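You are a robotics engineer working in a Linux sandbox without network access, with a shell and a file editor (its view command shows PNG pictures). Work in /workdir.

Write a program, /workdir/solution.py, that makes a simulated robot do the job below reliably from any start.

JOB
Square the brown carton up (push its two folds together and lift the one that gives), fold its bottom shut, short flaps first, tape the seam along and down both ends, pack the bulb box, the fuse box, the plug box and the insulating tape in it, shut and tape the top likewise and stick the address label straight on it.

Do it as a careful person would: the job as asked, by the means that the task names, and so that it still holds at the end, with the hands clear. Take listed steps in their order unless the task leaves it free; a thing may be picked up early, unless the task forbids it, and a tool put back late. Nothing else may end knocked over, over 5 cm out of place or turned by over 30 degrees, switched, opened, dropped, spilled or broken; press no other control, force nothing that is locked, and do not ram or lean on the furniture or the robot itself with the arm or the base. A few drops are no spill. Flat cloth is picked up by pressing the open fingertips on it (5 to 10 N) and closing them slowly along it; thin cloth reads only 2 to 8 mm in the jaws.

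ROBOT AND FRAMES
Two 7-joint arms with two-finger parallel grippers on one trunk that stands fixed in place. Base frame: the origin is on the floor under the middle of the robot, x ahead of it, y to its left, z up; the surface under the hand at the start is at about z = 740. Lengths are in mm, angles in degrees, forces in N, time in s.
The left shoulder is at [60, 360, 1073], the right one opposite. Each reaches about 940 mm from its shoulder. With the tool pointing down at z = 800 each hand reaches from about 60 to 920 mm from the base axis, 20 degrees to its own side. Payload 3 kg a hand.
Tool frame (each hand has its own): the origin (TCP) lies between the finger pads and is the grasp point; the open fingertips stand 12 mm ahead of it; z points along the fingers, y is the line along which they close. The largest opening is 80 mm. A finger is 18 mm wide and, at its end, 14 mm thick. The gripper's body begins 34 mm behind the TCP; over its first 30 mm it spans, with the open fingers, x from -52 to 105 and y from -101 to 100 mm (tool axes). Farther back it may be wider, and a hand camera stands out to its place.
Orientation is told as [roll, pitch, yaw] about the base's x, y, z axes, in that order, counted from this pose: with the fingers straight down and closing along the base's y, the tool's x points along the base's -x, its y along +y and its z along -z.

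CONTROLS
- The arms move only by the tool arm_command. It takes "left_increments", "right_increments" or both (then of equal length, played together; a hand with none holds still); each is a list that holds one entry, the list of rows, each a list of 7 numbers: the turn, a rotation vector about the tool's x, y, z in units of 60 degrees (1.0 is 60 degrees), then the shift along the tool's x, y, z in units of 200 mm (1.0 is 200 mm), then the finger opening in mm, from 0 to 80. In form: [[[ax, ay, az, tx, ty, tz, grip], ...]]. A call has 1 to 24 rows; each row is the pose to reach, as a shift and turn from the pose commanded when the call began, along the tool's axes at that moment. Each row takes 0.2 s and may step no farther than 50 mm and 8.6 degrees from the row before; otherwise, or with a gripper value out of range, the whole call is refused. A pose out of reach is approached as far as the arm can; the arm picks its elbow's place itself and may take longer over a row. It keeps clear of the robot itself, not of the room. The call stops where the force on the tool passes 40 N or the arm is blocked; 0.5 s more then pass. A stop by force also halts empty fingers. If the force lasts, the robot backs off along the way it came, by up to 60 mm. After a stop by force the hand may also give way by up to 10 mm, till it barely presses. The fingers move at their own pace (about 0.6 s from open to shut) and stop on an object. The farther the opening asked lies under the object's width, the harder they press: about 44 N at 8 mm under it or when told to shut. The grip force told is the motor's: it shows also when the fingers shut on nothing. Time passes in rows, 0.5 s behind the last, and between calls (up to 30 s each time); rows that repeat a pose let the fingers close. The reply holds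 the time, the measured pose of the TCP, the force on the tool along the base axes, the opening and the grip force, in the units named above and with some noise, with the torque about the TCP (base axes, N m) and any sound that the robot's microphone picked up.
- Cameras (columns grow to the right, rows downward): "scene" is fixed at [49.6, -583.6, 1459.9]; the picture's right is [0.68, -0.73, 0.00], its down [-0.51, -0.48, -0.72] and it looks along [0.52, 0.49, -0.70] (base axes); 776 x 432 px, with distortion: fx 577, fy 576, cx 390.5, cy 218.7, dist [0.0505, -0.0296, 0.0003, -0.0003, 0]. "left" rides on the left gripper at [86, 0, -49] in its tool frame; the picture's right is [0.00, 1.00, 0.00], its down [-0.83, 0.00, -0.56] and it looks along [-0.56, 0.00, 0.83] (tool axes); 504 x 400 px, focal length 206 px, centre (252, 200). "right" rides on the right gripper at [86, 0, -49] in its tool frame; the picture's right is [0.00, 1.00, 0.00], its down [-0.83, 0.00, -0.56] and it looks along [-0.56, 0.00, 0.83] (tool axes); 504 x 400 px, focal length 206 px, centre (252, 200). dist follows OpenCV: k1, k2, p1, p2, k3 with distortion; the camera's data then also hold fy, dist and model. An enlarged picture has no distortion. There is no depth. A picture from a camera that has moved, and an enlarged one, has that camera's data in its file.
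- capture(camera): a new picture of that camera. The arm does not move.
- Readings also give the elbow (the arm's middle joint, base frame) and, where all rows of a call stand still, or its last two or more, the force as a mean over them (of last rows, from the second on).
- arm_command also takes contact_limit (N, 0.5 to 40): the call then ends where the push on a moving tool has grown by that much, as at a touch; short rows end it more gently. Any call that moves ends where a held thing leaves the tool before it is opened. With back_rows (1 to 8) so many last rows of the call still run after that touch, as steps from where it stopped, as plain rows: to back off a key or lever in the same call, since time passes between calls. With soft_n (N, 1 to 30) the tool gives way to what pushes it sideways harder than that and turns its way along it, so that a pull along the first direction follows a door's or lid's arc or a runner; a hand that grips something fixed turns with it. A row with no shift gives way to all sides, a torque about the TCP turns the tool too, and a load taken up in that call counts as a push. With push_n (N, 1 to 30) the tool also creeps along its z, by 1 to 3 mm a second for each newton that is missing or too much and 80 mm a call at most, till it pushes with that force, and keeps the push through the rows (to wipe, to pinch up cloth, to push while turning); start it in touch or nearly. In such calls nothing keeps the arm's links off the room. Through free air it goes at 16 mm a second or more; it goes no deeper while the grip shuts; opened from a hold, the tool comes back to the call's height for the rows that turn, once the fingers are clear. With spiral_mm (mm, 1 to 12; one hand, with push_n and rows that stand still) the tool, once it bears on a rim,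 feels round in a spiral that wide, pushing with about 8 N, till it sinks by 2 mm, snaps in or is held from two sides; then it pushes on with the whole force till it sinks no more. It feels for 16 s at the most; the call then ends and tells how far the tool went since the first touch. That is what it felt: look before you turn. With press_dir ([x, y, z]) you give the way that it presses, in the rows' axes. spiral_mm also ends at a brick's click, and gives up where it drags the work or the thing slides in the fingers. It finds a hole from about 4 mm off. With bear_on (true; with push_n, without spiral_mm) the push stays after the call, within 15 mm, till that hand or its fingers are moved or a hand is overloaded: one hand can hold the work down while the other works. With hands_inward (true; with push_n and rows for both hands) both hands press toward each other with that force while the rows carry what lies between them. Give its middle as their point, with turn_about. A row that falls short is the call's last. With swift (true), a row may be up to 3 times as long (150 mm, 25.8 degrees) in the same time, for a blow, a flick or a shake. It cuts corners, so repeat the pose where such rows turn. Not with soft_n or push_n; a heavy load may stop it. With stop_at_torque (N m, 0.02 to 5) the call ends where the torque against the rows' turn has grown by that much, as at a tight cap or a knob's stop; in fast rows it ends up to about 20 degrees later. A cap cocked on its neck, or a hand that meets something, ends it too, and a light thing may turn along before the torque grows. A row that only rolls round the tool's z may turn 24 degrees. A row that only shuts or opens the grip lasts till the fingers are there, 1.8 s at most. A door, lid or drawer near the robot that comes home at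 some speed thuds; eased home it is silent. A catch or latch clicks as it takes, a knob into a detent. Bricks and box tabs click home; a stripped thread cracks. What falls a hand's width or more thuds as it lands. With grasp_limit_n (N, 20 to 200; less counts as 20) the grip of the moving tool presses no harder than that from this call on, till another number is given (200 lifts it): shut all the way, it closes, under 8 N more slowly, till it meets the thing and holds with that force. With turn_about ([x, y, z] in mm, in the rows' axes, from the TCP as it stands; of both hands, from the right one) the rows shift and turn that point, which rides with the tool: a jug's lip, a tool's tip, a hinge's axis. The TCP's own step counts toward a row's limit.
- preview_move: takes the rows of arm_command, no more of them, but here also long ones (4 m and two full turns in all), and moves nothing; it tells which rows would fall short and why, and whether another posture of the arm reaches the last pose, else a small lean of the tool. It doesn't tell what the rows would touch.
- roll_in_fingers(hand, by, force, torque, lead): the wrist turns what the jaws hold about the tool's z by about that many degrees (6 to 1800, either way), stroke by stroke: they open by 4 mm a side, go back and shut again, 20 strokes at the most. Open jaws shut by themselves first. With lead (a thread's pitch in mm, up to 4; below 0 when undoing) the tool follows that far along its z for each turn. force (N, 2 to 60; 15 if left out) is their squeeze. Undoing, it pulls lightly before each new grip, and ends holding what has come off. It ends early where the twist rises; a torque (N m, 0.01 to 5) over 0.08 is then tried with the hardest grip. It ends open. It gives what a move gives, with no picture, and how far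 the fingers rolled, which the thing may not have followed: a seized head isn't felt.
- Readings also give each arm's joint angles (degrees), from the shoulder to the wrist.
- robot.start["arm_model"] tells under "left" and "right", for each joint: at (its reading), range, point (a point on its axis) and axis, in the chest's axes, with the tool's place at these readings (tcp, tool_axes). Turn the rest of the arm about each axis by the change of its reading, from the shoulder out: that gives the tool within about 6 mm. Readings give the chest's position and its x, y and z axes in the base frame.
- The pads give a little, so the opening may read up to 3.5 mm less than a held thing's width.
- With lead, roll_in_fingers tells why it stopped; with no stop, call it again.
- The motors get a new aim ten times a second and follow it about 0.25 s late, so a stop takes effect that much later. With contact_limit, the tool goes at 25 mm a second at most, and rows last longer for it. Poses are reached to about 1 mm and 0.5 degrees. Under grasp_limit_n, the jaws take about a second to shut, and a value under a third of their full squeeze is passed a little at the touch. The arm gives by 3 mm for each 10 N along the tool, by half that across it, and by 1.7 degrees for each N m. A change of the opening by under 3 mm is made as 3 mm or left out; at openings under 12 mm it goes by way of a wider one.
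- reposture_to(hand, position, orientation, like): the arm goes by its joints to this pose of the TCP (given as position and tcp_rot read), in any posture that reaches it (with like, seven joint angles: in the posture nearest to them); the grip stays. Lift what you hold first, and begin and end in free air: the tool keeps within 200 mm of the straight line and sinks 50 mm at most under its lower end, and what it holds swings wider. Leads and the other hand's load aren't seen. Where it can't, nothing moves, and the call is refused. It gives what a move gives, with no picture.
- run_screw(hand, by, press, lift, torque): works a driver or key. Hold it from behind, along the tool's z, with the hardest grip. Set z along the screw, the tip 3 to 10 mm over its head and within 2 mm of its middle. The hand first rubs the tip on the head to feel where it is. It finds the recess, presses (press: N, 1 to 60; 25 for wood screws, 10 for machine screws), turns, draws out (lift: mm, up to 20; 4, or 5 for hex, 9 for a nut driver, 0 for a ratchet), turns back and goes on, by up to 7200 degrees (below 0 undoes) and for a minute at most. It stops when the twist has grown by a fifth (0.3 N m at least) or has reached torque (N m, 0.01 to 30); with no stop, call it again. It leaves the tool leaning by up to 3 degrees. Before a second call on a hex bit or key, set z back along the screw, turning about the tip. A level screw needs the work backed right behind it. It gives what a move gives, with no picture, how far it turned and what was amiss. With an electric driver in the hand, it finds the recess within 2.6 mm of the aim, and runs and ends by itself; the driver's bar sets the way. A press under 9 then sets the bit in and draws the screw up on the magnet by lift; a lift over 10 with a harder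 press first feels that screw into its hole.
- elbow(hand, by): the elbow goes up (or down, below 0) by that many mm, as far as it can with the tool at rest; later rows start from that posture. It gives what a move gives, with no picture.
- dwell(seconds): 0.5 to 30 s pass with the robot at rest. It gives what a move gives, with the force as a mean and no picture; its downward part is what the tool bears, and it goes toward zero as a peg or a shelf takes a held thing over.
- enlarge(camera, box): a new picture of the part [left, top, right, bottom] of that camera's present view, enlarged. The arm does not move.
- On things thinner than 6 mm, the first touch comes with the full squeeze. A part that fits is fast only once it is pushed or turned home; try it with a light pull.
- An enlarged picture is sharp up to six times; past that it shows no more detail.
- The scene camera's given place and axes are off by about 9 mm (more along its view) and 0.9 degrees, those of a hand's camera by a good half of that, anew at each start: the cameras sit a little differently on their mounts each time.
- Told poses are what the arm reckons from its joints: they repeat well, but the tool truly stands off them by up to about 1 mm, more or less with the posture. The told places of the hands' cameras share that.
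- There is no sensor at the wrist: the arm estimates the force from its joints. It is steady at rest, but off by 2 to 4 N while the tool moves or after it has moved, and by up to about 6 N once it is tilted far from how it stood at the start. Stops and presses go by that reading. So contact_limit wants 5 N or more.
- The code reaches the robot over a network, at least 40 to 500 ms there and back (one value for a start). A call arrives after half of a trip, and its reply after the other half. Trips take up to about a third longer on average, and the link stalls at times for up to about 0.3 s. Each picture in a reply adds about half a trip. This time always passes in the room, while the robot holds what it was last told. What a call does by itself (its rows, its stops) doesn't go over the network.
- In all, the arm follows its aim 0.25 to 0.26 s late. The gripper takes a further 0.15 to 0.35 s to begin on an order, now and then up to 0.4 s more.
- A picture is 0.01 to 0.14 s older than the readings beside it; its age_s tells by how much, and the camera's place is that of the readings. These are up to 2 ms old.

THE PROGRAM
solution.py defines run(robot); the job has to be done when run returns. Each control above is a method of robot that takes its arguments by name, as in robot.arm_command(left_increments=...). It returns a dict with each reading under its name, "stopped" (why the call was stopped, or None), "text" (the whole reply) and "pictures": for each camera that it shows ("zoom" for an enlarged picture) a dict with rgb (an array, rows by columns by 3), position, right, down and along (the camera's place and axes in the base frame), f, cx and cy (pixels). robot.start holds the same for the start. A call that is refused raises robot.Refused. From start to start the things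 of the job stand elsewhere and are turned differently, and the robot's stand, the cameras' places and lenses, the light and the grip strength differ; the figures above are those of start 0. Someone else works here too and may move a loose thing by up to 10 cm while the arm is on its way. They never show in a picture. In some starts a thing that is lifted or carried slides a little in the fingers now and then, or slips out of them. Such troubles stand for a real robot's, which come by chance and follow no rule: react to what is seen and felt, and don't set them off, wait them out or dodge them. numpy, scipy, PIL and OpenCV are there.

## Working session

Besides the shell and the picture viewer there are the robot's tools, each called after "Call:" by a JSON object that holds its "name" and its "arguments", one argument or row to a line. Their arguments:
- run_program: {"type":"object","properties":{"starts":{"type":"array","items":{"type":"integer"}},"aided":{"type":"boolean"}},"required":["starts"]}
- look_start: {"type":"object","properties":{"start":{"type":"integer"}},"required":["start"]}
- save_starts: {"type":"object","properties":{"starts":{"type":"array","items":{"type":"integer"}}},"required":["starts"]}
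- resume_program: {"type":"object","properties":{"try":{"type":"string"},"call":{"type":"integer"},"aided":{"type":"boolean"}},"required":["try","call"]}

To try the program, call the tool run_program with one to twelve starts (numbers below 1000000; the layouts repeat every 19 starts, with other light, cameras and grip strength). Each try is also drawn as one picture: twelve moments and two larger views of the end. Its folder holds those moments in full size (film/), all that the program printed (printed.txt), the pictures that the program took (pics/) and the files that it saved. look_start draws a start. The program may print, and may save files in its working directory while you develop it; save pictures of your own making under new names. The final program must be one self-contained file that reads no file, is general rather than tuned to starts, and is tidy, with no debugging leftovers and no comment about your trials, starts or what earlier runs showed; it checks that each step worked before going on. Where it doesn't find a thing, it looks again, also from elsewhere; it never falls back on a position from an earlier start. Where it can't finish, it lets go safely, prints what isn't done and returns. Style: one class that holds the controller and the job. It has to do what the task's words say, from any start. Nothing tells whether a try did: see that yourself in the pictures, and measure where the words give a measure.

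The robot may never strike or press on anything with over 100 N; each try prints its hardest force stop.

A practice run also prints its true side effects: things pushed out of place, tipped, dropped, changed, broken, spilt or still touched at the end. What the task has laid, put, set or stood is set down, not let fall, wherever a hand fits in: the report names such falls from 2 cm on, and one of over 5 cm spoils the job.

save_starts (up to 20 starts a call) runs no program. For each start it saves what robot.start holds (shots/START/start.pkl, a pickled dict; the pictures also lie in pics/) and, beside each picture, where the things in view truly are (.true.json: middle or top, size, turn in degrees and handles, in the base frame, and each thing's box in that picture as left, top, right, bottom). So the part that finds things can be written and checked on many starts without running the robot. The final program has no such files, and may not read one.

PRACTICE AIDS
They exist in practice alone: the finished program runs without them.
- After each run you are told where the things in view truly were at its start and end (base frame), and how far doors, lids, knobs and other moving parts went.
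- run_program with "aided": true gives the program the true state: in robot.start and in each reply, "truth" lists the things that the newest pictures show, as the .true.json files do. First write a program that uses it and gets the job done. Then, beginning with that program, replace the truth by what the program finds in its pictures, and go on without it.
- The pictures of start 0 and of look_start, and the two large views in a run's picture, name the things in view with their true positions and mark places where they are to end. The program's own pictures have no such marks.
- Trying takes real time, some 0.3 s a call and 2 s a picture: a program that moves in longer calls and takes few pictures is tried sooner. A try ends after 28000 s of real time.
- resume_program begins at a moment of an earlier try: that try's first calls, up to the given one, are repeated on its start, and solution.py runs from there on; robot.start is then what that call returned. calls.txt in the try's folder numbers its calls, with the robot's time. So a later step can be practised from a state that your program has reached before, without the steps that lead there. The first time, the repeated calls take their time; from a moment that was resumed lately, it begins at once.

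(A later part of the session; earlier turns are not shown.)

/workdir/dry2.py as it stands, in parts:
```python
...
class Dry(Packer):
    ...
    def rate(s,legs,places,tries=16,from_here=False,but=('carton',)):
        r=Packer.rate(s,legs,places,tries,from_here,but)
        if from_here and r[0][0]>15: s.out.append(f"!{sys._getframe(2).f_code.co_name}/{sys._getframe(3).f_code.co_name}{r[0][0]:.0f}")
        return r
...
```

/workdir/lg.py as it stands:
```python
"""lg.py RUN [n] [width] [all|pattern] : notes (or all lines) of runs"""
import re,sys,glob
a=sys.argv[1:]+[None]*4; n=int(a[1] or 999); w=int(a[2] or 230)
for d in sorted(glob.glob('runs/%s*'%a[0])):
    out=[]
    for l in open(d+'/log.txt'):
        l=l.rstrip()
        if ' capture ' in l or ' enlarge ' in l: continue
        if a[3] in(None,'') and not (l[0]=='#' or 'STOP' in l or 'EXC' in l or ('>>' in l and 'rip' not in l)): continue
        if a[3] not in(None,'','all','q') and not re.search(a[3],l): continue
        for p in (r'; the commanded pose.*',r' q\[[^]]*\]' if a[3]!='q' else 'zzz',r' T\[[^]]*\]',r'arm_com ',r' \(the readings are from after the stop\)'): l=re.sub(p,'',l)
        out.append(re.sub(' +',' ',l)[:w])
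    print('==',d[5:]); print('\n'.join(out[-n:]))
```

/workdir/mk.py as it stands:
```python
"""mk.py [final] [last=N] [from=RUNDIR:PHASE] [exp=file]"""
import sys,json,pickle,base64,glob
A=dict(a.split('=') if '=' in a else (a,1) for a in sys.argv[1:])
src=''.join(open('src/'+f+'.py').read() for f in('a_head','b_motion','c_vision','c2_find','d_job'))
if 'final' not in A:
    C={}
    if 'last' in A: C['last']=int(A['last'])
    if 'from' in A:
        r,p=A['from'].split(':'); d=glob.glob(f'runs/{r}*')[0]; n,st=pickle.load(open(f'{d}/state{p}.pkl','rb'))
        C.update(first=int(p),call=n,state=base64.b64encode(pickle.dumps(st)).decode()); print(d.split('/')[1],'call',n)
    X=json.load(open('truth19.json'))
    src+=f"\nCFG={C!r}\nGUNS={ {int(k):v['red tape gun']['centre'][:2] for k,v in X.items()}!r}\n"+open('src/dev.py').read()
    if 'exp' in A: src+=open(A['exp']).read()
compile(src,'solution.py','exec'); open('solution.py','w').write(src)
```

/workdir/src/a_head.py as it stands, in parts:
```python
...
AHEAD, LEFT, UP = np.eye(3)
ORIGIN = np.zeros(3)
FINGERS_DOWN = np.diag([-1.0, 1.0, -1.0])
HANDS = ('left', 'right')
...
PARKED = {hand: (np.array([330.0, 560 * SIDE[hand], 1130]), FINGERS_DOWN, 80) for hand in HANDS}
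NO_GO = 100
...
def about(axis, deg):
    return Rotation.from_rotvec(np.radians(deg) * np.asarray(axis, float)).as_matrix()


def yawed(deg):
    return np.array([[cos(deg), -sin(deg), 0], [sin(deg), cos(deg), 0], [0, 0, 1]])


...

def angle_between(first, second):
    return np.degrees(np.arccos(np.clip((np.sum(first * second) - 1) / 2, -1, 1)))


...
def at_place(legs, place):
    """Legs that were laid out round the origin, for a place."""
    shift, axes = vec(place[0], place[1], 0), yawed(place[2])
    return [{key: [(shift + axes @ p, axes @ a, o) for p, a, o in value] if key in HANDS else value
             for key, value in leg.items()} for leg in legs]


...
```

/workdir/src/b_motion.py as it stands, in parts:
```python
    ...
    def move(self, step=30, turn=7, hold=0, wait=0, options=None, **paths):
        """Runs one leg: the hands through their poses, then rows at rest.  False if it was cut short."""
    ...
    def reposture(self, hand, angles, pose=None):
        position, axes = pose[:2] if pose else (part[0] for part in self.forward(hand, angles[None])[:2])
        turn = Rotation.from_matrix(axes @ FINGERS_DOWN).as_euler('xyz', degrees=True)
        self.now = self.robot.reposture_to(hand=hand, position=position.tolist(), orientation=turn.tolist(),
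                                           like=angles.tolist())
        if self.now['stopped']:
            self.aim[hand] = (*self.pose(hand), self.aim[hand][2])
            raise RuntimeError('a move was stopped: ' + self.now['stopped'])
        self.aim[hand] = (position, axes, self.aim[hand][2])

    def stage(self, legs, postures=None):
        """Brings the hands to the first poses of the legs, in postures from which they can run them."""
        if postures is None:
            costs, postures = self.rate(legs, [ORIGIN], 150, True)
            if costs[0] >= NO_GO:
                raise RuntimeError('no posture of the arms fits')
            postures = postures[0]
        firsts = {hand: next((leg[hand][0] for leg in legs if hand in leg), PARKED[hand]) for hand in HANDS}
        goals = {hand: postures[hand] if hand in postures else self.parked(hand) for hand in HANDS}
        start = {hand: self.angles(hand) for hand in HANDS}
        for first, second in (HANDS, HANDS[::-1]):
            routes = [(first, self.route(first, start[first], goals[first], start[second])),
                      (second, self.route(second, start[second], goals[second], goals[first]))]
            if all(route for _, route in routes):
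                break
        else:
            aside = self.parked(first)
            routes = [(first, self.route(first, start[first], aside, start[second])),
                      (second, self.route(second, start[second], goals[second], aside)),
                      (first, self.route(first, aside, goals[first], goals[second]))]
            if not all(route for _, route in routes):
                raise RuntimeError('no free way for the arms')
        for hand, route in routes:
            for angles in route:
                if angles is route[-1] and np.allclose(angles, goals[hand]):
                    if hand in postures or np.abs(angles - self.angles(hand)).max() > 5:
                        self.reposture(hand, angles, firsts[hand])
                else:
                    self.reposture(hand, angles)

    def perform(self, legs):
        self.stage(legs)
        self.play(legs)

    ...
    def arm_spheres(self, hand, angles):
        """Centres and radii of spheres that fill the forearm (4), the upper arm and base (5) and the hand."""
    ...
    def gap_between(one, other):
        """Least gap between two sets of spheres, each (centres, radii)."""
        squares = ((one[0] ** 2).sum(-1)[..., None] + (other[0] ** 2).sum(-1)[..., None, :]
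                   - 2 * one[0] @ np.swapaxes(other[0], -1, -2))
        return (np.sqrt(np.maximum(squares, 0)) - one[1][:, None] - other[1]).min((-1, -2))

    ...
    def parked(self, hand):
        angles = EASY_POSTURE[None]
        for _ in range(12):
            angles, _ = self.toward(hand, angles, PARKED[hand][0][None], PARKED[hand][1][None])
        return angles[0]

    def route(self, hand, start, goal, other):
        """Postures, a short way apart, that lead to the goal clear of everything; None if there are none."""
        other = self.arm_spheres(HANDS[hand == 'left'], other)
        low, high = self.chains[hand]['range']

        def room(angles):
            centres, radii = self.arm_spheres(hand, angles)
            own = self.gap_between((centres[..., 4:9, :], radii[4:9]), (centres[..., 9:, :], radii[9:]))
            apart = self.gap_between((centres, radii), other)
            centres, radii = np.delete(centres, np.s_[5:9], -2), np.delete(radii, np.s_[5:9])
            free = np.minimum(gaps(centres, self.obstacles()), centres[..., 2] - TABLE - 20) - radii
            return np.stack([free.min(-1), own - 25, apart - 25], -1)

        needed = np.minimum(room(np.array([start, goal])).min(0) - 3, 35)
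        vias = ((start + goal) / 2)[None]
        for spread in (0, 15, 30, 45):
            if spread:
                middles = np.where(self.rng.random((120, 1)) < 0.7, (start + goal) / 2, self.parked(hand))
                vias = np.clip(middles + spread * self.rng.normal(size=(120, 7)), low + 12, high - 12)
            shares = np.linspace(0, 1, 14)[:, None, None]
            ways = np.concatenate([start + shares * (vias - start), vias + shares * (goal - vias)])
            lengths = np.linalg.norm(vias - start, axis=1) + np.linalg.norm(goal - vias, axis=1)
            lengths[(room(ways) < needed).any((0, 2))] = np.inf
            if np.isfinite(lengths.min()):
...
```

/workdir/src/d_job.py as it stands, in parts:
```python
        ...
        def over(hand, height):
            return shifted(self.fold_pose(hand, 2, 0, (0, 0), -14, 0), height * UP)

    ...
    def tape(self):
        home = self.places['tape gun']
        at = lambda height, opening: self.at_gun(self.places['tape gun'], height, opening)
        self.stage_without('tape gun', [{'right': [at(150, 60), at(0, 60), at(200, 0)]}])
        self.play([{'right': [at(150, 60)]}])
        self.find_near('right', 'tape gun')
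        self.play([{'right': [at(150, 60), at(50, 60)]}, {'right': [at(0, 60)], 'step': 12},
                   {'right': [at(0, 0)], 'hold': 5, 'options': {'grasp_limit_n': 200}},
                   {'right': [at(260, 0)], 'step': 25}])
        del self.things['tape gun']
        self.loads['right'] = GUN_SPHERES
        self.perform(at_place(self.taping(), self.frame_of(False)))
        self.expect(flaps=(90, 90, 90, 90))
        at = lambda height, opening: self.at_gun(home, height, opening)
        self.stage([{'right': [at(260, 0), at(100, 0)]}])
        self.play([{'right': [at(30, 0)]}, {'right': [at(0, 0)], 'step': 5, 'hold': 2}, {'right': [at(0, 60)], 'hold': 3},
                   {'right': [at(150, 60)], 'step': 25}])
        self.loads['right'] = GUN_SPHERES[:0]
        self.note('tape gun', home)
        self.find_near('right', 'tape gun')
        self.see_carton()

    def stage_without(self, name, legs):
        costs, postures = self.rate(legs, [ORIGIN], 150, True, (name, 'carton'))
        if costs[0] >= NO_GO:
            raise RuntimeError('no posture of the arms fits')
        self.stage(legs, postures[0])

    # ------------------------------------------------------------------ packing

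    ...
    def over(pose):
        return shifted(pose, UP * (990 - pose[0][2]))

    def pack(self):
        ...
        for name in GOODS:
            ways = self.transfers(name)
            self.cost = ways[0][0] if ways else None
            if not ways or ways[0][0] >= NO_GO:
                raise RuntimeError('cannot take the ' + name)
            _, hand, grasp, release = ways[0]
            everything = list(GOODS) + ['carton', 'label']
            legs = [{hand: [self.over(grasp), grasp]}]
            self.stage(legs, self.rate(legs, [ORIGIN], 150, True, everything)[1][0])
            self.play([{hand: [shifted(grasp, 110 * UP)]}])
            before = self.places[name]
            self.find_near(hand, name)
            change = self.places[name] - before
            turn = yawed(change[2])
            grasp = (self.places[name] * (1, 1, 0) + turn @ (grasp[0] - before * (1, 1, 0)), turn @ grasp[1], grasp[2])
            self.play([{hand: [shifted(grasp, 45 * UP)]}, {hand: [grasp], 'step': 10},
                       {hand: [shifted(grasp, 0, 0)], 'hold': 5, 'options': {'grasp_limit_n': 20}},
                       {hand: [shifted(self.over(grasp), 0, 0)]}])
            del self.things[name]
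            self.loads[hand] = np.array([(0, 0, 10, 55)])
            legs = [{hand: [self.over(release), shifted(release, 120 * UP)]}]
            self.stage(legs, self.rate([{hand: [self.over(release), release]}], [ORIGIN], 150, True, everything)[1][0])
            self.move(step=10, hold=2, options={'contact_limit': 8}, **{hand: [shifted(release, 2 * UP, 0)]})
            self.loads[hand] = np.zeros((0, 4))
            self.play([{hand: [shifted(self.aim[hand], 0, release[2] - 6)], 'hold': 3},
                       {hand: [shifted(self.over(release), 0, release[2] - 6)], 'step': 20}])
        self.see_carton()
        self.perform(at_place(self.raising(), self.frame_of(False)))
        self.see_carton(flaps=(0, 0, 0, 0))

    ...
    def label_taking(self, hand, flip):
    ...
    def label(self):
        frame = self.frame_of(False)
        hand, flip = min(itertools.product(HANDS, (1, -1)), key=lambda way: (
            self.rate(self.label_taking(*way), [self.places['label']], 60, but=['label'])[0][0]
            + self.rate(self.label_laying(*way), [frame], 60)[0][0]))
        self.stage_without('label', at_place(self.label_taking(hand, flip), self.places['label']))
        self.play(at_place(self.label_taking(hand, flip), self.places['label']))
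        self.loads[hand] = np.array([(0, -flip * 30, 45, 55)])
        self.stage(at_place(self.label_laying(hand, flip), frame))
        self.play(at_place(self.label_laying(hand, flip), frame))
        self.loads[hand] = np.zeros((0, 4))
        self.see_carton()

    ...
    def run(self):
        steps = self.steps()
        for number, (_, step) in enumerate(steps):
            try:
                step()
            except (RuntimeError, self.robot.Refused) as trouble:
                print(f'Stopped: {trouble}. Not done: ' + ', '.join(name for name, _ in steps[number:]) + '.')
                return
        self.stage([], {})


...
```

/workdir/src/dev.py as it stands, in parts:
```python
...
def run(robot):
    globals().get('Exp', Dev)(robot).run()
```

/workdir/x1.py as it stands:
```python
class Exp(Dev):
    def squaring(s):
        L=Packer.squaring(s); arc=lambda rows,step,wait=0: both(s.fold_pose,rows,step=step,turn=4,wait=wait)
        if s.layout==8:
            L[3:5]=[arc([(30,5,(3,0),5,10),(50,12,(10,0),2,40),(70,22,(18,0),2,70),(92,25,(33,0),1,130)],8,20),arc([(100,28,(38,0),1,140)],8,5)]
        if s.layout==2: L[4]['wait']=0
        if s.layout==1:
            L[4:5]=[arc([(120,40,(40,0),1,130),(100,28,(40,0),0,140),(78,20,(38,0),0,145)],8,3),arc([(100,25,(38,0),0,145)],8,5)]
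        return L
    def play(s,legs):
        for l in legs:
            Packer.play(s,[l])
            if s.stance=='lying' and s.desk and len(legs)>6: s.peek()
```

Call:
{"name": "run_program", "arguments": {
  "starts": [1,2,5,8],
  "aided": true
}}

```text
start 1: the program crashed; ended at 8 s after 6 calls; force stops 0; side effects: none; picture: runs/059_start1/film.png
truly, at the start (base frame, mm): brown carton middle [483.0, -180.0, 742.0], turned -90.0 degrees; bulb box middle [356.0, -7.0, 760.0], turned -16.0 degrees; brown carton inside top [438.0, -180.0, 818.0], turned -90.0 degrees; fuse box middle [368.0, 104.0, 752.0], turned -15.0 degrees; plug box middle [505.0, 132.0, 760.0], turned 32.0 degrees; insulating tape middle [505.0, -36.0, 749.0], turned -77.0 degrees; address label middle [608.0, 75.0, 815.0], turned -90.0 degrees; label feeder middle [634.0, 75.0, 777.0], turned -90.0 degrees; brown carton back wall middle [483.0, -330.0, 751.0], turned to 178.0 degrees (shut 90.0, open 0.0); brown carton back bottom flap middle [394.0, -330.0, 751.0], turned to 0.0 degrees (shut 90.0, open 0.0); brown carton left wall middle [483.0, -145.0, 748.0], turned to 2.0 degrees (shut 90.0, open 0.0); brown carton right wall middle [483.0, -365.0, 744.0], turned to 2.0 degrees (shut 90.0, open 0.0); brown carton front bottom flap middle [394.0, -180.0, 742.0], turned to 0.0 degrees (shut 90.0, open 0.0); brown carton back top flap middle [572.0, -330.0, 751.0], turned to 0.0 degrees (shut 90.0, open 0.0); brown carton left bottom flap middle [398.0, -145.0, 748.0], turned to 0.0 degrees (shut 90.0, open 0.0); brown carton right bottom flap middle [398.0, -365.0, 744.0], turned to -0.0 degrees (shut 90.0, open 0.0)
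truly, at the end (base frame, mm): brown carton middle [483.0, -180.0, 742.0], turned -90.0 degrees; bulb box middle [356.0, -7.0, 760.0], turned -16.0 degrees; brown carton inside top [438.0, -180.0, 818.0], turned -90.0 degrees; fuse box middle [368.0, 104.0, 752.0], turned -15.0 degrees; plug box middle [505.0, 132.0, 760.0], turned 32.0 degrees; insulating tape middle [505.0, -36.0, 749.0], turned -77.0 degrees; address label middle [608.0, 75.0, 815.0], turned -90.0 degrees; brown carton back wall middle [483.0, -330.0, 751.0], turned to 178.0 degrees (shut 90.0, open 0.0); brown carton back top flap middle [572.0, -330.0, 751.0], turned to 0.0 degrees (shut 90.0, open 0.0); brown carton back bottom flap middle [394.0, -330.0, 751.0], turned to 0.0 degrees (shut 90.0, open 0.0); brown carton right wall middle [483.0, -365.0, 744.0], turned to 2.0 degrees (shut 90.0, open 0.0); brown carton left wall middle [483.0, -145.0, 748.0], turned to 2.0 degrees (shut 90.0, open 0.0); brown carton right top flap middle [568.0, -365.0, 744.0], turned to -0.0 degrees (shut 90.0, open 0.0); brown carton front top flap middle [572.0, -180.0, 742.0], turned to 0.0 degrees (shut 90.0, open 0.0); brown carton right bottom flap middle [398.0, -365.0, 744.0], turned to -0.0 degrees (shut 90.0, open 0.0); brown carton left top flap middle [568.0, -145.0, 748.0], turned to 0.0 degrees (shut 90.0, open 0.0)
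truly, parts that move: brown carton back wall turns from 90 (shut) to 0 (open) degrees: 178 at the start, 178 to 178 on the way, 178 at the end; brown carton back bottom flap turns from 90 (shut) to 0 (open) degrees: 0 at the start, 0 to 0 on the way, 0 at the end; brown carton left wall turns from 90 (shut) to 0 (open) degrees: 2 at the start, 2 to 2 on the way, 2 at the end; brown carton right wall turns from 90 (shut) to 0 (open) degrees: 2 at the start, 2 to 2 on the way, 2 at the end; brown carton front bottom flap turns from 90 (shut) to 0 (open) degrees: 0 at the start, 0 to 0 on the way, 0 at the end; brown carton back top flap turns from 90 (shut) to 0 (open) degrees: 0 at the start, 0 to 0 on the way, 0 at the end; brown carton left bottom flap turns from 90 (shut) to 0 (open) degrees: 0 at the start, 0 to 0 on the way, 0 at the end; brown carton right bottom flap turns from 90 (shut) to 0 (open) degrees: -0 at the start, -0 to -0 on the way, -0 at the end
Traceback (most recent call last):
  File "solution.py", line 1604, in run
    globals().get('Exp', Dev)(robot).run()
    ~~~~~~~~~~~~~~~~~~~~~~~~~~~~~~~~~~~~^^
  File "solution.py", line 1494, in run
    step()
    ~~~~^^
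  File "solution.py", line 1596, in go
    try: step()
         ~~~~^^
  File "solution.py", line 1578, in survey
    Packer.survey(s)
    ~~~~~~~~~~~~~^^^
  File "solution.py", line 823, in survey
    views += [self.look(hand), self.look(hand, [solid(target, ORIGIN)], 0.48 * way[0])]
              ~~~~~~~~~^^^^^^
  File "solution.py", line 1573, in look
    v = Packer.look(s, hand, *a, **k); v['n'] = s.L.n; return v
  File "solution.py", line 777, in look
    return self.view_from(hand, self.robot.capture(camera=hand)['pictures'][hand], self.opening(hand))
                                ~~~~~~~~~~~~~~~~~~^^^^^^^^^^^^^
  File "solution.py", line 1530, in call
    line = f"{s.n} {name[:7]} t{r.get('time'):.0f} {o or ''} {'STOP ' + r['stopped'] if r.get('stopped') else ''}"
                               ^^^^^^^^^^^^^^^^^^^
TypeError: unsupported format string passed to NoneType.__format__

start 2: the program crashed; ended at 6 s after 5 calls; force stops 0; side effects: none; picture: runs/059_start2/film.png
truly, at the start (base frame, mm): brown carton middle [506.0, -113.0, 742.0], turned -53.0 degrees; bulb box middle [366.0, 139.0, 760.0], turned -1.0 degrees; brown carton inside top [471.0, -140.0, 818.0], turned -53.0 degrees; fuse box middle [394.0, 218.0, 752.0], turned 35.0 degrees; plug box middle [495.0, 236.0, 760.0], turned 6.0 degrees; insulating tape middle [486.0, 127.0, 749.0], turned -88.0 degrees; address label middle [608.0, 143.0, 815.0], turned -88.0 degrees; brown carton back bottom flap middle [526.0, -286.0, 751.0], turned to 0.0 degrees (shut 90.0, open 0.0); brown carton back wall middle [597.0, -232.0, 751.0], turned to 178.0 degrees (shut 90.0, open 0.0); brown carton right bottom flap middle [551.0, -311.0, 744.0], turned to -0.0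 degrees (shut 90.0, open 0.0); brown carton front bottom flap middle [435.0, -167.0, 742.0], turned to 0.0 degrees (shut 90.0, open 0.0); brown carton left bottom flap middle [417.0, -136.0, 748.0], turned to 0.0 degrees (shut 90.0, open 0.0); brown carton back top flap middle [668.0, -178.0, 751.0], turned to 0.0 degrees (shut 90.0, open 0.0); red tape gun middle [494.0, -457.0, 769.0], turned 16.0 degrees; brown carton left wall middle [485.0, -85.0, 748.0], turned to 2.0 degrees (shut 90.0, open 0.0); brown carton front top flap middle [577.0, -59.0, 742.0], turned to 0.0 degrees (shut 90.0, open 0.0)
truly, at the end (base frame, mm): brown carton middle [506.0, -113.0, 742.0], turned -53.0 degrees; bulb box middle [366.0, 139.0, 760.0], turned -1.0 degrees; brown carton inside top [471.0, -140.0, 818.0], turned -53.0 degrees; fuse box middle [394.0, 218.0, 752.0], turned 35.0 degrees; plug box middle [495.0, 236.0, 760.0], turned 6.0 degrees; insulating tape middle [486.0, 127.0, 749.0], turned -88.0 degrees; address label middle [608.0, 143.0, 815.0], turned -88.0 degrees; brown carton back bottom flap middle [526.0, -286.0, 751.0], turned to 0.0 degrees (shut 90.0, open 0.0); brown carton right bottom flap middle [551.0, -311.0, 744.0], turned to -0.0 degrees (shut 90.0, open 0.0); brown carton back wall middle [597.0, -232.0, 751.0], turned to 178.0 degrees (shut 90.0, open 0.0); red tape gun middle [494.0, -457.0, 769.0], turned 16.0 degrees; brown carton front bottom flap middle [435.0, -167.0, 742.0], turned to 0.0 degrees (shut 90.0, open 0.0); brown carton left bottom flap middle [417.0, -136.0, 748.0], turned to 0.0 degrees (shut 90.0, open 0.0); brown carton left wall middle [485.0, -85.0, 748.0], turned to 2.0 degrees (shut 90.0, open 0.0); brown carton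 back top flap middle [668.0, -178.0, 751.0], turned to 0.0 degrees (shut 90.0, open 0.0); brown carton front top flap middle [577.0, -59.0, 742.0], turned to 0.0 degrees (shut 90.0, open 0.0)
truly, parts that move: brown carton back bottom flap turns from 90 (shut) to 0 (open) degrees: 0 at the start, 0 to 0 on the way, 0 at the end; brown carton back wall turns from 90 (shut) to 0 (open) degrees: 178 at the start, 178 to 178 on the way, 178 at the end; brown carton right bottom flap turns from 90 (shut) to 0 (open) degrees: -0 at the start, -0 to -0 on the way, -0 at the end; brown carton front bottom flap turns from 90 (shut) to 0 (open) degrees: 0 at the start, 0 to 0 on the way, 0 at the end; brown carton left bottom flap turns from 90 (shut) to 0 (open) degrees: 0 at the start, 0 to 0 on the way, 0 at the end; brown carton back top flap turns from 90 (shut) to 0 (open) degrees: 0 at the start, 0 to 0 on the way, 0 at the end; brown carton left wall turns from 90 (shut) to 0 (open) degrees: 2 at the start, 2 to 2 on the way, 2 at the end; brown carton front top flap turns from 90 (shut) to 0 (open) degrees: 0 at the start, 0 to 0 on the way, 0 at the end
Traceback (most recent call last):
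  File "solution.py", line 1604, in run
    globals().get('Exp', Dev)(robot).run()
    ~~~~~~~~~~~~~~~~~~~~~~~~~~~~~~~~~~~~^^
  File "solution.py", line 1494, in run
    step()
    ~~~~^^
  File "solution.py", line 1596, in go
    try: step()
         ~~~~^^
  File "solution.py", line 1578, in survey
    Packer.survey(s)
    ~~~~~~~~~~~~~^^^
  File "solution.py", line 823, in survey
    views += [self.look(hand), self.look(hand, [solid(target, ORIGIN)], 0.48 * way[0])]
              ~~~~~~~~~^^^^^^
  File "solution.py", line 1573, in look
    v = Packer.look(s, hand, *a, **k); v['n'] = s.L.n; return v
  File "solution.py", line 777, in look
    return self.view_from(hand, self.robot.capture(camera=hand)['pictures'][hand], self.opening(hand))
                                ~~~~~~~~~~~~~~~~~~^^^^^^^^^^^^^
  File "solution.py", line 1530, in call
    line = f"{s.n} {name[:7]} t{r.get('time'):.0f} {o or ''} {'STOP ' + r['stopped'] if r.get('stopped') else ''}"
                               ^^^^^^^^^^^^^^^^^^^
TypeError: unsupported format string passed to NoneType.__format__

start 5: the program crashed; ended at 7 s after 5 calls; force stops 0; side effects: none; picture: runs/059_start5/film.png
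truly, at the start (base frame, mm): bulb box middle [429.0, 35.0, 760.0], turned -114.0 degrees; brown carton inside top [422.0, -187.0, 818.0], turned -70.0 degrees; fuse box middle [455.0, 156.0, 752.0], turned -109.0 degrees; plug box middle [531.0, 182.0, 760.0], turned 94.0 degrees; insulating tape middle [567.0, 45.0, 749.0], turned -177.0 degrees; address label middle [676.0, 57.0, 815.0], turned -92.0 degrees; label feeder middle [702.0, 56.0, 777.0], turned -92.0 degrees; box file middle [913.0, 115.0, 890.0], turned -88.0 degrees; brown carton back top flap middle [599.0, -282.0, 751.0], turned to 0.0 degrees (shut 90.0, open 0.0); brown carton back wall middle [515.0, -313.0, 751.0], turned to 178.0 degrees (shut 90.0, open 0.0); brown carton right wall middle [528.0, -346.0, 744.0], turned to 2.0 degrees (shut 90.0, open 0.0); red tape gun middle [569.0, -509.0, 769.0], turned -3.0 degrees; brown carton back bottom flap middle [432.0, -343.0, 751.0], turned to 0.0 degrees (shut 90.0, open 0.0); brown carton right bottom flap middle [448.0, -375.0, 744.0], turned to -0.0 degrees (shut 90.0, open 0.0); brown carton front top flap middle [547.0, -141.0, 742.0], turned to 0.0 degrees (shut 90.0, open 0.0); carton leaflet middle [870.0, -244.0, 873.0], turned -87.0 degrees
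truly, at the end (base frame, mm): bulb box middle [429.0, 35.0, 760.0], turned -114.0 degrees; brown carton inside top [422.0, -187.0, 818.0], turned -70.0 degrees; fuse box middle [455.0, 156.0, 752.0], turned -109.0 degrees; plug box middle [531.0, 182.0, 760.0], turned 94.0 degrees; insulating tape middle [567.0, 45.0, 749.0], turned -177.0 degrees; address label middle [676.0, 57.0, 815.0], turned -92.0 degrees; brown carton back wall middle [515.0, -313.0, 751.0], turned to 178.0 degrees (shut 90.0, open 0.0); brown carton back bottom flap middle [432.0, -343.0, 751.0], turned to 0.0 degrees (shut 90.0, open 0.0); brown carton right wall middle [528.0, -346.0, 744.0], turned to 2.0 degrees (shut 90.0, open 0.0); brown carton back top flap middle [599.0, -282.0, 751.0], turned to 0.0 degrees (shut 90.0, open 0.0); brown carton right bottom flap middle [448.0, -375.0, 744.0], turned to -0.0 degrees (shut 90.0, open 0.0); brown carton left wall middle [452.0, -139.0, 748.0], turned to 2.0 degrees (shut 90.0, open 0.0); brown carton front bottom flap middle [380.0, -202.0, 742.0], turned to 0.0 degrees (shut 90.0, open 0.0); brown carton left bottom flap middle [372.0, -168.0, 748.0], turned to 0.0 degrees (shut 90.0, open 0.0); brown carton front top flap middle [547.0, -141.0, 742.0], turned to 0.0 degrees (shut 90.0, open 0.0); brown carton left top flap middle [532.0, -110.0, 748.0], turned to 0.0 degrees (shut 90.0, open 0.0)
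truly, parts that move: brown carton back top flap turns from 90 (shut) to 0 (open) degrees: 0 at the start, 0 to 0 on the way, 0 at the end; brown carton back wall turns from 90 (shut) to 0 (open) degrees: 178 at the start, 178 to 178 on the way, 178 at the end; brown carton right wall turns from 90 (shut) to 0 (open) degrees: 2 at the start, 2 to 2 on the way, 2 at the end; brown carton back bottom flap turns from 90 (shut) to 0 (open) degrees: 0 at the start, 0 to 0 on the way, 0 at the end; brown carton right bottom flap turns from 90 (shut) to 0 (open) degrees: -0 at the start, -0 to -0 on the way, -0 at the end; brown carton front top flap turns from 90 (shut) to 0 (open) degrees: 0 at the start, 0 to 0 on the way, 0 at the end; brown carton front bottom flap turns from 90 (shut) to 0 (open) degrees: 0 at the start, 0 to 0 on the way, 0 at the end; brown carton left wall turns from 90 (shut) to 0 (open) degrees: 2 at the start, 2 to 2 on the way, 2 at the end
Traceback (most recent call last):
  File "solution.py", line 1604, in run
    globals().get('Exp', Dev)(robot).run()
    ~~~~~~~~~~~~~~~~~~~~~~~~~~~~~~~~~~~~^^
  File "solution.py", line 1494, in run
    step()
    ~~~~^^
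  File "solution.py", line 1596, in go
    try: step()
         ~~~~^^
  File "solution.py", line 1578, in survey
    Packer.survey(s)
    ~~~~~~~~~~~~~^^^
  File "solution.py", line 823, in survey
    views += [self.look(hand), self.look(hand, [solid(target, ORIGIN)], 0.48 * way[0])]
              ~~~~~~~~~^^^^^^
  File "solution.py", line 1573, in look
    v = Packer.look(s, hand, *a, **k); v['n'] = s.L.n; return v
  File "solution.py", line 777, in look
    return self.view_from(hand, self.robot.capture(camera=hand)['pictures'][hand], self.opening(hand))
                                ~~~~~~~~~~~~~~~~~~^^^^^^^^^^^^^
  File "solution.py", line 1530, in call
    line = f"{s.n} {name[:7]} t{r.get('time'):.0f} {o or ''} {'STOP ' + r['stopped'] if r.get('stopped') else ''}"
                               ^^^^^^^^^^^^^^^^^^^
TypeError: unsupported format string passed to NoneType.__format__

start 8: the program crashed; ended at 8 s after 6 calls; force stops 0; side effects: none; picture: runs/059_start8/film.png
truly, at the start (base frame, mm): brown carton middle [521.0, -150.0, 742.0], turned -77.0 degrees; bulb box middle [446.0, 64.0, 760.0], turned -59.0 degrees; brown carton inside top [478.0, -160.0, 818.0], turned -77.0 degrees; fuse box middle [413.0, 178.0, 752.0], turned -68.0 degrees; plug box middle [539.0, 159.0, 760.0], turned 160.0 degrees; insulating tape middle [549.0, 32.0, 749.0], turned -160.0 degrees; address label middle [661.0, 60.0, 815.0], turned -80.0 degrees; brown carton back top flap middle [642.0, -275.0, 751.0], turned to 0.0 degrees (shut 90.0, open 0.0); brown carton back wall middle [556.0, -296.0, 751.0], turned to 178.0 degrees (shut 90.0, open 0.0); brown carton right top flap middle [646.0, -310.0, 744.0], turned to -0.0 degrees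 (shut 90.0, open 0.0); brown carton right wall middle [564.0, -330.0, 744.0], turned to 2.0 degrees (shut 90.0, open 0.0); brown carton front top flap middle [607.0, -129.0, 742.0], turned to 0.0 degrees (shut 90.0, open 0.0); brown carton left top flap middle [596.0, -96.0, 748.0], turned to 0.0 degrees (shut 90.0, open 0.0); brown carton back bottom flap middle [469.0, -316.0, 751.0], turned to 0.0 degrees (shut 90.0, open 0.0); brown carton left wall middle [513.0, -116.0, 748.0], turned to 2.0 degrees (shut 90.0, open 0.0); brown carton right bottom flap middle [481.0, -350.0, 744.0], turned to -0.0 degrees (shut 90.0, open 0.0)
truly, at the end (base frame, mm): brown carton middle [521.0, -150.0, 742.0], turned -77.0 degrees; bulb box middle [446.0, 64.0, 760.0], turned -59.0 degrees; brown carton inside top [478.0, -160.0, 818.0], turned -77.0 degrees; fuse box middle [413.0, 178.0, 752.0], turned -68.0 degrees; plug box middle [539.0, 159.0, 760.0], turned 160.0 degrees; insulating tape middle [549.0, 32.0, 749.0], turned -160.0 degrees; address label middle [661.0, 60.0, 815.0], turned -80.0 degrees; brown carton back bottom flap middle [469.0, -316.0, 751.0], turned to 0.0 degrees (shut 90.0, open 0.0); brown carton back wall middle [556.0, -296.0, 751.0], turned to 178.0 degrees (shut 90.0, open 0.0); brown carton right bottom flap middle [481.0, -350.0, 744.0], turned to -0.0 degrees (shut 90.0, open 0.0); brown carton right wall middle [564.0, -330.0, 744.0], turned to 2.0 degrees (shut 90.0, open 0.0); brown carton front bottom flap middle [435.0, -170.0, 742.0], turned to 0.0 degrees (shut 90.0, open 0.0); brown carton back top flap middle [642.0, -275.0, 751.0], turned to 0.0 degrees (shut 90.0, open 0.0); brown carton left bottom flap middle [430.0, -135.0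, 748.0], turned to 0.0 degrees (shut 90.0, open 0.0); brown carton left wall middle [513.0, -116.0, 748.0], turned to 2.0 degrees (shut 90.0, open 0.0); brown carton right top flap middle [646.0, -310.0, 744.0], turned to -0.0 degrees (shut 90.0, open 0.0)
truly, parts that move: brown carton back top flap turns from 90 (shut) to 0 (open) degrees: 0 at the start, 0 to 0 on the way, 0 at the end; brown carton back wall turns from 90 (shut) to 0 (open) degrees: 178 at the start, 178 to 178 on the way, 178 at the end; brown carton right top flap turns from 90 (shut) to 0 (open) degrees: -0 at the start, -0 to -0 on the way, -0 at the end; brown carton right wall turns from 90 (shut) to 0 (open) degrees: 2 at the start, 2 to 2 on the way, 2 at the end; brown carton front top flap turns from 90 (shut) to 0 (open) degrees: 0 at the start, 0 to 0 on the way, 0 at the end; brown carton left top flap turns from 90 (shut) to 0 (open) degrees: 0 at the start, 0 to 0 on the way, 0 at the end; brown carton back bottom flap turns from 90 (shut) to 0 (open) degrees: 0 at the start, 0 to 0 on the way, 0 at the end; brown carton left wall turns from 90 (shut) to 0 (open) degrees: 2 at the start, 2 to 2 on the way, 2 at the end
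Traceback (most recent call last):
  File "solution.py", line 1604, in run
    globals().get('Exp', Dev)(robot).run()
    ~~~~~~~~~~~~~~~~~~~~~~~~~~~~~~~~~~~~^^
  File "solution.py", line 1494, in run
    step()
    ~~~~^^
  File "solution.py", line 1596, in go
    try: step()
         ~~~~^^
  File "solution.py", line 1578, in survey
    Packer.survey(s)
    ~~~~~~~~~~~~~^^^
  File "solution.py", line 823, in survey
    views += [self.look(hand), self.look(hand, [solid(target, ORIGIN)], 0.48 * way[0])]
              ~~~~~~~~~^^^^^^
  File "solution.py", line 1573, in look
    v = Packer.look(s, hand, *a, **k); v['n'] = s.L.n; return v
  File "solution.py", line 777, in look
    return self.view_from(hand, self.robot.capture(camera=hand)['pictures'][hand], self.opening(hand))
                                ~~~~~~~~~~~~~~~~~~^^^^^^^^^^^^^
  File "solution.py", line 1530, in call
    line = f"{s.n} {name[:7]} t{r.get('time'):.0f} {o or ''} {'STOP ' + r['stopped'] if r.get('stopped') else ''}"
                               ^^^^^^^^^^^^^^^^^^^
TypeError: unsupported format string passed to NoneType.__format__
```

```bash
cd /workdir; python3 - <<'EOF'
p='/workdir/src/dev.py'; s=open(p).read()
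s=s.replace("t{r.get('time'):.0f}","t{r.get('time') or 0:.0f}")
s=s.replace("    globals().get('Exp', Dev)(robot).run()","""    try: globals().get('Exp', Dev)(robot).run()
    except Exception as e: print('CRASH', repr(e)[:200], '/'.join(f'{f.name}:{f.lineno}' for f in traceback.extract_tb(e.__traceback__)[-3:]))""")
open(p,'w').write(s)
EOF
python3 mk.py last=2 exp=x1.py
```

```text
(no output)
```

Call:
{"name": "run_program", "arguments": {
  "starts": [5],
  "aided": true
}}

```text
start 5: the program ran to its end; ended at 26 s after 26 calls; force stops 0; side effects: none; picture: runs/060_start5/film.png
truly, at the start (base frame, mm): bulb box middle [429.0, 35.0, 760.0], turned -114.0 degrees; brown carton inside top [422.0, -187.0, 818.0], turned -70.0 degrees; fuse box middle [455.0, 156.0, 752.0], turned -109.0 degrees; plug box middle [531.0, 182.0, 760.0], turned 94.0 degrees; insulating tape middle [567.0, 45.0, 749.0], turned -177.0 degrees; address label middle [676.0, 57.0, 815.0], turned -92.0 degrees; label feeder middle [702.0, 56.0, 777.0], turned -92.0 degrees; box file middle [913.0, 115.0, 890.0], turned -88.0 degrees; brown carton back top flap middle [599.0, -282.0, 751.0], turned to 0.0 degrees (shut 90.0, open 0.0); brown carton back wall middle [515.0, -313.0, 751.0], turned to 178.0 degrees (shut 90.0, open 0.0); brown carton right wall middle [528.0, -346.0, 744.0], turned to 2.0 degrees (shut 90.0, open 0.0); red tape gun middle [569.0, -509.0, 769.0], turned -3.0 degrees; brown carton back bottom flap middle [432.0, -343.0, 751.0], turned to 0.0 degrees (shut 90.0, open 0.0); brown carton right bottom flap middle [448.0, -375.0, 744.0], turned to -0.0 degrees (shut 90.0, open 0.0); brown carton front top flap middle [547.0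, -141.0, 742.0], turned to 0.0 degrees (shut 90.0, open 0.0); carton leaflet middle [870.0, -244.0, 873.0], turned -87.0 degrees
truly, at the end (base frame, mm): bulb box middle [429.0, 35.0, 760.0], turned -114.0 degrees; brown carton inside top [422.0, -187.0, 818.0], turned -70.0 degrees; fuse box middle [455.0, 156.0, 752.0], turned -109.0 degrees; plug box middle [531.0, 182.0, 760.0], turned 94.0 degrees; insulating tape middle [567.0, 45.0, 749.0], turned -177.0 degrees; address label middle [676.0, 57.0, 815.0], turned -92.0 degrees; brown carton left top flap middle [532.0, -110.0, 748.0], turned to 0.0 degrees (shut 90.0, open 0.0); brown carton front top flap middle [547.0, -141.0, 742.0], turned to 0.0 degrees (shut 90.0, open 0.0); brown carton left wall middle [452.0, -139.0, 748.0], turned to 2.0 degrees (shut 90.0, open 0.0); brown carton back top flap middle [599.0, -282.0, 751.0], turned to 0.0 degrees (shut 90.0, open 0.0); brown carton back wall middle [515.0, -313.0, 751.0], turned to 178.0 degrees (shut 90.0, open 0.0); brown carton left bottom flap middle [372.0, -168.0, 748.0], turned to 0.0 degrees (shut 90.0, open 0.0); label feeder middle [702.0, 56.0, 777.0], turned -92.0 degrees; brown carton front bottom flap middle [380.0, -202.0, 742.0], turned to 0.0 degrees (shut 90.0, open 0.0); brown carton right wall middle [528.0, -346.0, 744.0], turned to 2.0 degrees (shut 90.0, open 0.0); brown carton back bottom flap middle [432.0, -343.0, 751.0], turned to 0.0 degrees (shut 90.0, open 0.0)
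truly, parts that move: brown carton back top flap turns from 90 (shut) to 0 (open) degrees: 0 at the start, 0 to 0 on the way, 0 at the end; brown carton back wall turns from 90 (shut) to 0 (open) degrees: 178 at the start, 178 to 178 on the way, 178 at the end; brown carton right wall turns from 90 (shut) to 0 (open) degrees: 2 at the start, 2 to 2 on the way, 2 at the end; brown carton back bottom flap turns from 90 (shut) to 0 (open) degrees: 0 at the start, 0 to 0 on the way, 0 at the end; brown carton right bottom flap turns from 90 (shut) to 0 (open) degrees: -0 at the start, -0 to -0 on the way, -0 at the end; brown carton front top flap turns from 90 (shut) to 0 (open) degrees: 0 at the start, 0 to 0 on the way, 0 at the end; brown carton front bottom flap turns from 90 (shut) to 0 (open) degrees: 0 at the start, 0 to 0 on the way, 0 at the end; brown carton left wall turns from 90 (shut) to 0 (open) degrees: 2 at the start, 2 to 2 on the way, 2 at the end
Stopped: it found no way there; nothing moved. Not done: finding the things, squaring the carton, standing it up, folding the bottom.
```

```bash
cd /workdir; python3 lg.py 060
```

```text
== 060_start5
# PHASE 0 finding the things
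26 reposture_to EXC it found no way there; nothing moved
# FAIL Refused('it found no way there; nothing moved') survey:1578/survey:822/perform:369/stage:364/reposture:331/call:1524/call:67/_answer:53
```

```bash
cd /workdir; python3 lg.py 060 30 200 q; cat jm.py; grep -n "EXC" -B2 runs/05*/log.txt | cut -c1-420 | head -12; tail -3 runs/060*/calls.txt
```

```text
== 060_start5
# PHASE 0 finding the things
1 t2 |l [541 222 1068] [0 0 0] F[-2 0 0] w80.0 g0 q[10 -8 6 128 1 60 15] |r [483 -331 1139] [0 0 0] F[0 1 1] w80.0 g0 q[1 -24 2 133 1 71 3]
2 repostu t4 |l [331 560 1130] [0 0 0] F[1 0 -1] w80.0 g0 q[-17 -42 -16 147 -11 75 -26]
3 repostu t6 |r [490 -270 1124] [0 29 0] F[1 0 -3] w80.0 g0 q[4 -2 6 111 5 100 9]
4 t7 |r [490 -270 1124] [0 29 0] F[1 0 -3] w80.0 g0 q[4 -2 6 111 5 100 9]
7 repostu t10 |r [535 -517 1094] [0 29 10] F[0 -2 -3] w80.0 g0 q[-8 8 -6 103 -11 96 -22]
8 t11 |r [534 -518 1094] [0 29 10] F[0 -2 -2] w80.0 g0 q[-8 8 -6 103 -11 96 -22]
11 repostu t13 |r [551 -410 1112] [0 0 55] F[-1 1 0] w80.0 g0 q[6 -11 -12 125 -2 66 -59]
12 t14 |r [552 -410 1112] [0 0 55] F[0 1 0] w80.0 g0 q[6 -11 -12 125 -2 66 -59]
15 repostu t16 |r [524 -333 1127] [0 -4 28] F[0 0 0] w80.0 g0 q[-2 -19 5 131 3 64 -28]
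16 repostu t18 |r [488 -270 1120] [0 -6 0] F[-2 0 0] w80.0 g0 q[-12 -26 22 138 10 62 4]
17 t18 |r [488 -270 1120] [0 -6 0] F[-2 0 0] w80.0 g0 q[-12 -26 22 138 10 62 4]
20 repostu t20 |r [524 -202 1125] [3 -2 -27] F[-2 -1 -1] w80.0 g0 q[0 -14 17 126 6 64 42]
21 repostu t22 |r [552 -130 1112] [0 0 -55] F[-2 0 0] w80.0 g0 q[10 -2 15 115 1 67 79]
22 t23 |r [552 -130 1112] [0 0 -55] F[-2 0 0] w80.0 g0 q[10 -2 15 115 1 67 79]
25 repostu t25 |l [486 347 1154] [-1 12 3] F[-1 1 -1] w80.0 g0 q[2 -16 -2 122 2 86 4]
26 reposture_to EXC it found no way there; nothing moved
# FAIL Refused('it found no way there; nothing moved') survey:1578/survey:822/perform:369/stage:364/reposture:331/call:1524/call:67/_answer:53
def rodr(a,t):
    K=np.array([[0,-a[2],a[1]],[a[2],0,-a[0]],[-a[1],a[0],0]]); return np.eye(3)+np.sin(t)*K+(1-np.cos(t))*K@K
class Arm:
    def __init__(s,start,h):
        m=start['arm_model'][h]; A=np.array(start['chest axes']).T; o=V(*start['chest position'])
        s.at=V(*m['at']); s.ax=np.array([unit(A@a) for a in m['axis']]); s.pt=np.array([o+A@p for p in m['point']])
        s.tcp=o+A@m['tcp']; s.R=A@np.array(m['tool_axes']).T; s.lo,s.hi=np.array(m['range']).T
    def fk(s,q):
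        R=np.eye(3); t=np.zeros(3); ax=[];pt=[]
        for i in range(7):
            ax.append(R@s.ax[i]); pt.append(R@s.pt[i]+t)
            Ri=rodr(s.ax[i],np.radians(q[i]-s.at[i])); t=t+R@(s.pt[i]-Ri@s.pt[i]); R=R@Ri
        return R@s.tcp+t,R@s.R,np.array(ax),np.array(pt)
    def ik(s,p,R,q,it=40,avoid=1.0):
        q=q.copy()
        for k in range(it):
            P,Q,ax,pt=s.fk(q)
            e=np.r_[(p-P)/300,Rot.from_matrix(R@Q.T).as_rotvec()]
            J=np.vstack([np.cross(ax,P-pt).T/300,ax.T])
            Ji=J.T@np.linalg.inv(J@J.T+1e-4*np.eye(6))
            g=np.exp(-(q-s.lo)/12)-np.exp(-(s.hi-q)/12)
            dq=Ji@e+(np.eye(7)-Ji@J)@g*avoid*(k<it-5)
            dq*=min(1,0.3/(np.abs(dq).max()+1e-9))
            q=np.clip(q+np.degrees(dq),s.lo,s.hi)
            if np.linalg.norm(e)<1e-3 and np.abs(dq).max()<2e-3: break
        P,Q,ax,pt=s.fk(q)
        return q,np.linalg.norm(p-P)+3*np.degrees(Rot.from_matrix(R@Q.T).magnitude())
def jmove(s,h,like,p,R,stp=35):
    A=Arm(s.robot.start,h); q0=V(*s.last[h+'_joint angles']); q1,e=A.ik(p,R,V(*like),avoid=0); n=int(np.abs(q1-q0).max()/stp)+1; s0=s.cmd[h][0]
    for i in range(1,n+1):
        q=q0+(q1-q0)*i/n; P,Q=A.fk(q)[:2]
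        P=P*0+s0+(p-s0)*i/n
        if i==n: Q=R
        s.repost(h,q,P,Q)
runs/053_start15/log.txt:1:1 reposture_to EXC it found no way there; nothing moved
23 22.9 s capture
24 23.0 s enlarge
25 25.4 s reposture_to
```

```bash
cd /workdir; python3 - <<'EOF'
p='/workdir/src/b_motion.py'; s=open(p).read()
a=s.index("    def stage("); b=s.index("    def perform(")
s=s[:a]+'''    def stage(self, legs, rated=None, but=('carton',)):
        """Brings the hands to the first poses of the legs, in postures from which they can run them
        (or the rated legs), clear of all things but the named ones.  An idle hand is parked."""
        postures = {}
        if legs:
            (cost,), (postures,) = self.rate(rated or legs, [ORIGIN], 150, True, but)
            if cost >= NO_GO:
                raise RuntimeError('no posture of the arms fits')
        firsts = {hand: next((leg[hand][0] for leg in legs if hand in leg), PARKED[hand]) for hand in HANDS}
        goals = {hand: postures[hand] if hand in postures else self.parked(hand) for hand in HANDS}
        for attempt in range(4):
            try:
                for hand, route in self.routes(goals, attempt):
                    for angles in route:
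                        last = np.allclose(angles, goals[hand])
                        if np.abs(angles - self.angles(hand)).max() > 4 or (last and hand in postures):
                            self.reposture(hand, angles, firsts[hand] if last else None)
                return
            except self.robot.Refused:
                continue
        raise RuntimeError('no free way for the arms')

    def routes(self, goals, caution):
        """Routes for both arms, one after the other; with caution, by way of a parked arm and of detours."""
        start = {hand: self.angles(hand) for hand in HANDS}

        def gap(hand, angles, other):
            return self.gap_between(self.arm_spheres(hand, angles), self.arm_spheres(HANDS[hand == 'left'], other))

        needed = min(60, gap('left', goals['left'], goals['right']) - 5)
        plans = [[(first, start[first], goals[first], start[second]), (second, start[second], goals[second], goals[first])]
                 for first, second in (HANDS, HANDS[::-1]) if not caution]
        for first, second in (HANDS, HANDS[::-1])[::-1 if caution % 2 else 1]:
            aside = self.parked(first)
            plans.append([(first, start[first], aside, start[second]), (second, start[second], goals[second], aside),
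                          (first, aside, goals[first], goals[second])])
        for plan in plans:
            if all(gap(hand, goal, other) > needed for hand, _, goal, other in plan):
                routes = [(move[0], self.route(*move, caution > 1)) for move in plan]
                if all(route for _, route in routes):
                    return routes
        raise RuntimeError('no free way for the arms')

'''+s[b:]
s=s.replace('''    def perform(self, legs):
        self.stage(legs)''','''    def perform(self, legs, but=('carton',)):
        self.stage(legs, None, but)''')
s=s.replace("def route(self, hand, start, goal, other):","def route(self, hand, start, goal, other, detour):").replace("for spread in (0, 15, 30, 45):","for spread in (0, 15, 30, 45)[detour:]:")
s=s.replace("turn = Rotation.from_matrix(axes @ FINGERS_DOWN).as_euler('xyz', degrees=True)\n","turn = roll_pitch_yaw(axes @ FINGERS_DOWN)\n")
open(p,'w').write(s)
p='/workdir/src/a_head.py'; s=open(p).read()
s=s.replace('''def angle_between(''','''def roll_pitch_yaw(turn):
    yaw = np.degrees(np.arctan2(turn[1, 0], turn[0, 0]))
    rest = yawed(-yaw) @ turn
    return np.r_[np.degrees(np.arctan2((-rest[1, 2], -rest[2, 0]), (rest[1, 1], rest[0, 0]))), yaw]


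def angle_between(''')
open(p,'w').write(s)
p='/workdir/src/d_job.py'; s=open(p).read()
a=s.index("    def stage_without("); b=s.index("    # ------------------------------------------------------------------ packing")
s=s[:a]+s[b:]
s=s.replace("self.stage_without('tape gun', [{'right': [at(150, 60), at(0, 60), at(200, 0)]}])","self.stage([{'right': [at(150, 60), at(0, 60), at(200, 0)]}], but=('tape gun', 'carton'))")
s=s.replace("self.stage(legs, self.rate(legs, [ORIGIN], 150, True, everything)[1][0])","self.stage(legs, but=everything)")
s=s.replace("self.stage(legs, self.rate([{hand: [self.over(release), release]}], [ORIGIN], 150, True, everything)[1][0])","self.stage(legs, [{hand: [self.over(release), release]}], everything)")
s=s.replace("""        self.stage_without('label', at_place(self.label_taking(hand, flip), self.places['label']))
        self.play(at_place(self.label_taking(hand, flip), self.places['label']))""","""        self.perform(at_place(self.label_taking(hand, flip), self.places['label']), ('label', 'carton'))""")
s=s.replace("self.stage([], {})","self.stage([])")
open(p,'w').write(s)
EOF
python3 - <<'EOF'
import os; os.chdir('/workdir')
from dry2 import *
for R in list(Rotation.random(200).as_matrix())+[about(LEFT,90)@about(AHEAD,30),yawed(20)@about(LEFT,-90)]:
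    assert angle_between(Rotation.from_euler('xyz',roll_pitch_yaw(R),degrees=True).as_matrix(),R)<1e-3
EOF
python3 dry2.py '[5]'; python3 mk.py last=2 exp=x1.py
```

```text
5 |fint |squc [ 490 -242 20]c11 |stau [ 457 -225 20]c11 |folb [ 514 -249 20]c8 |tapb |turo [ 487 -249 30]c11 [ 587 -201 0]c10 |pacp bulb:r7 plug:- FAIL cannot take the plug box @pack calls 223 t497 cpu28 []<string>:318: UserWarning: Gimbal lock detected. Setting third angle to zero since it is not possible to uniquely determine all angles.
```

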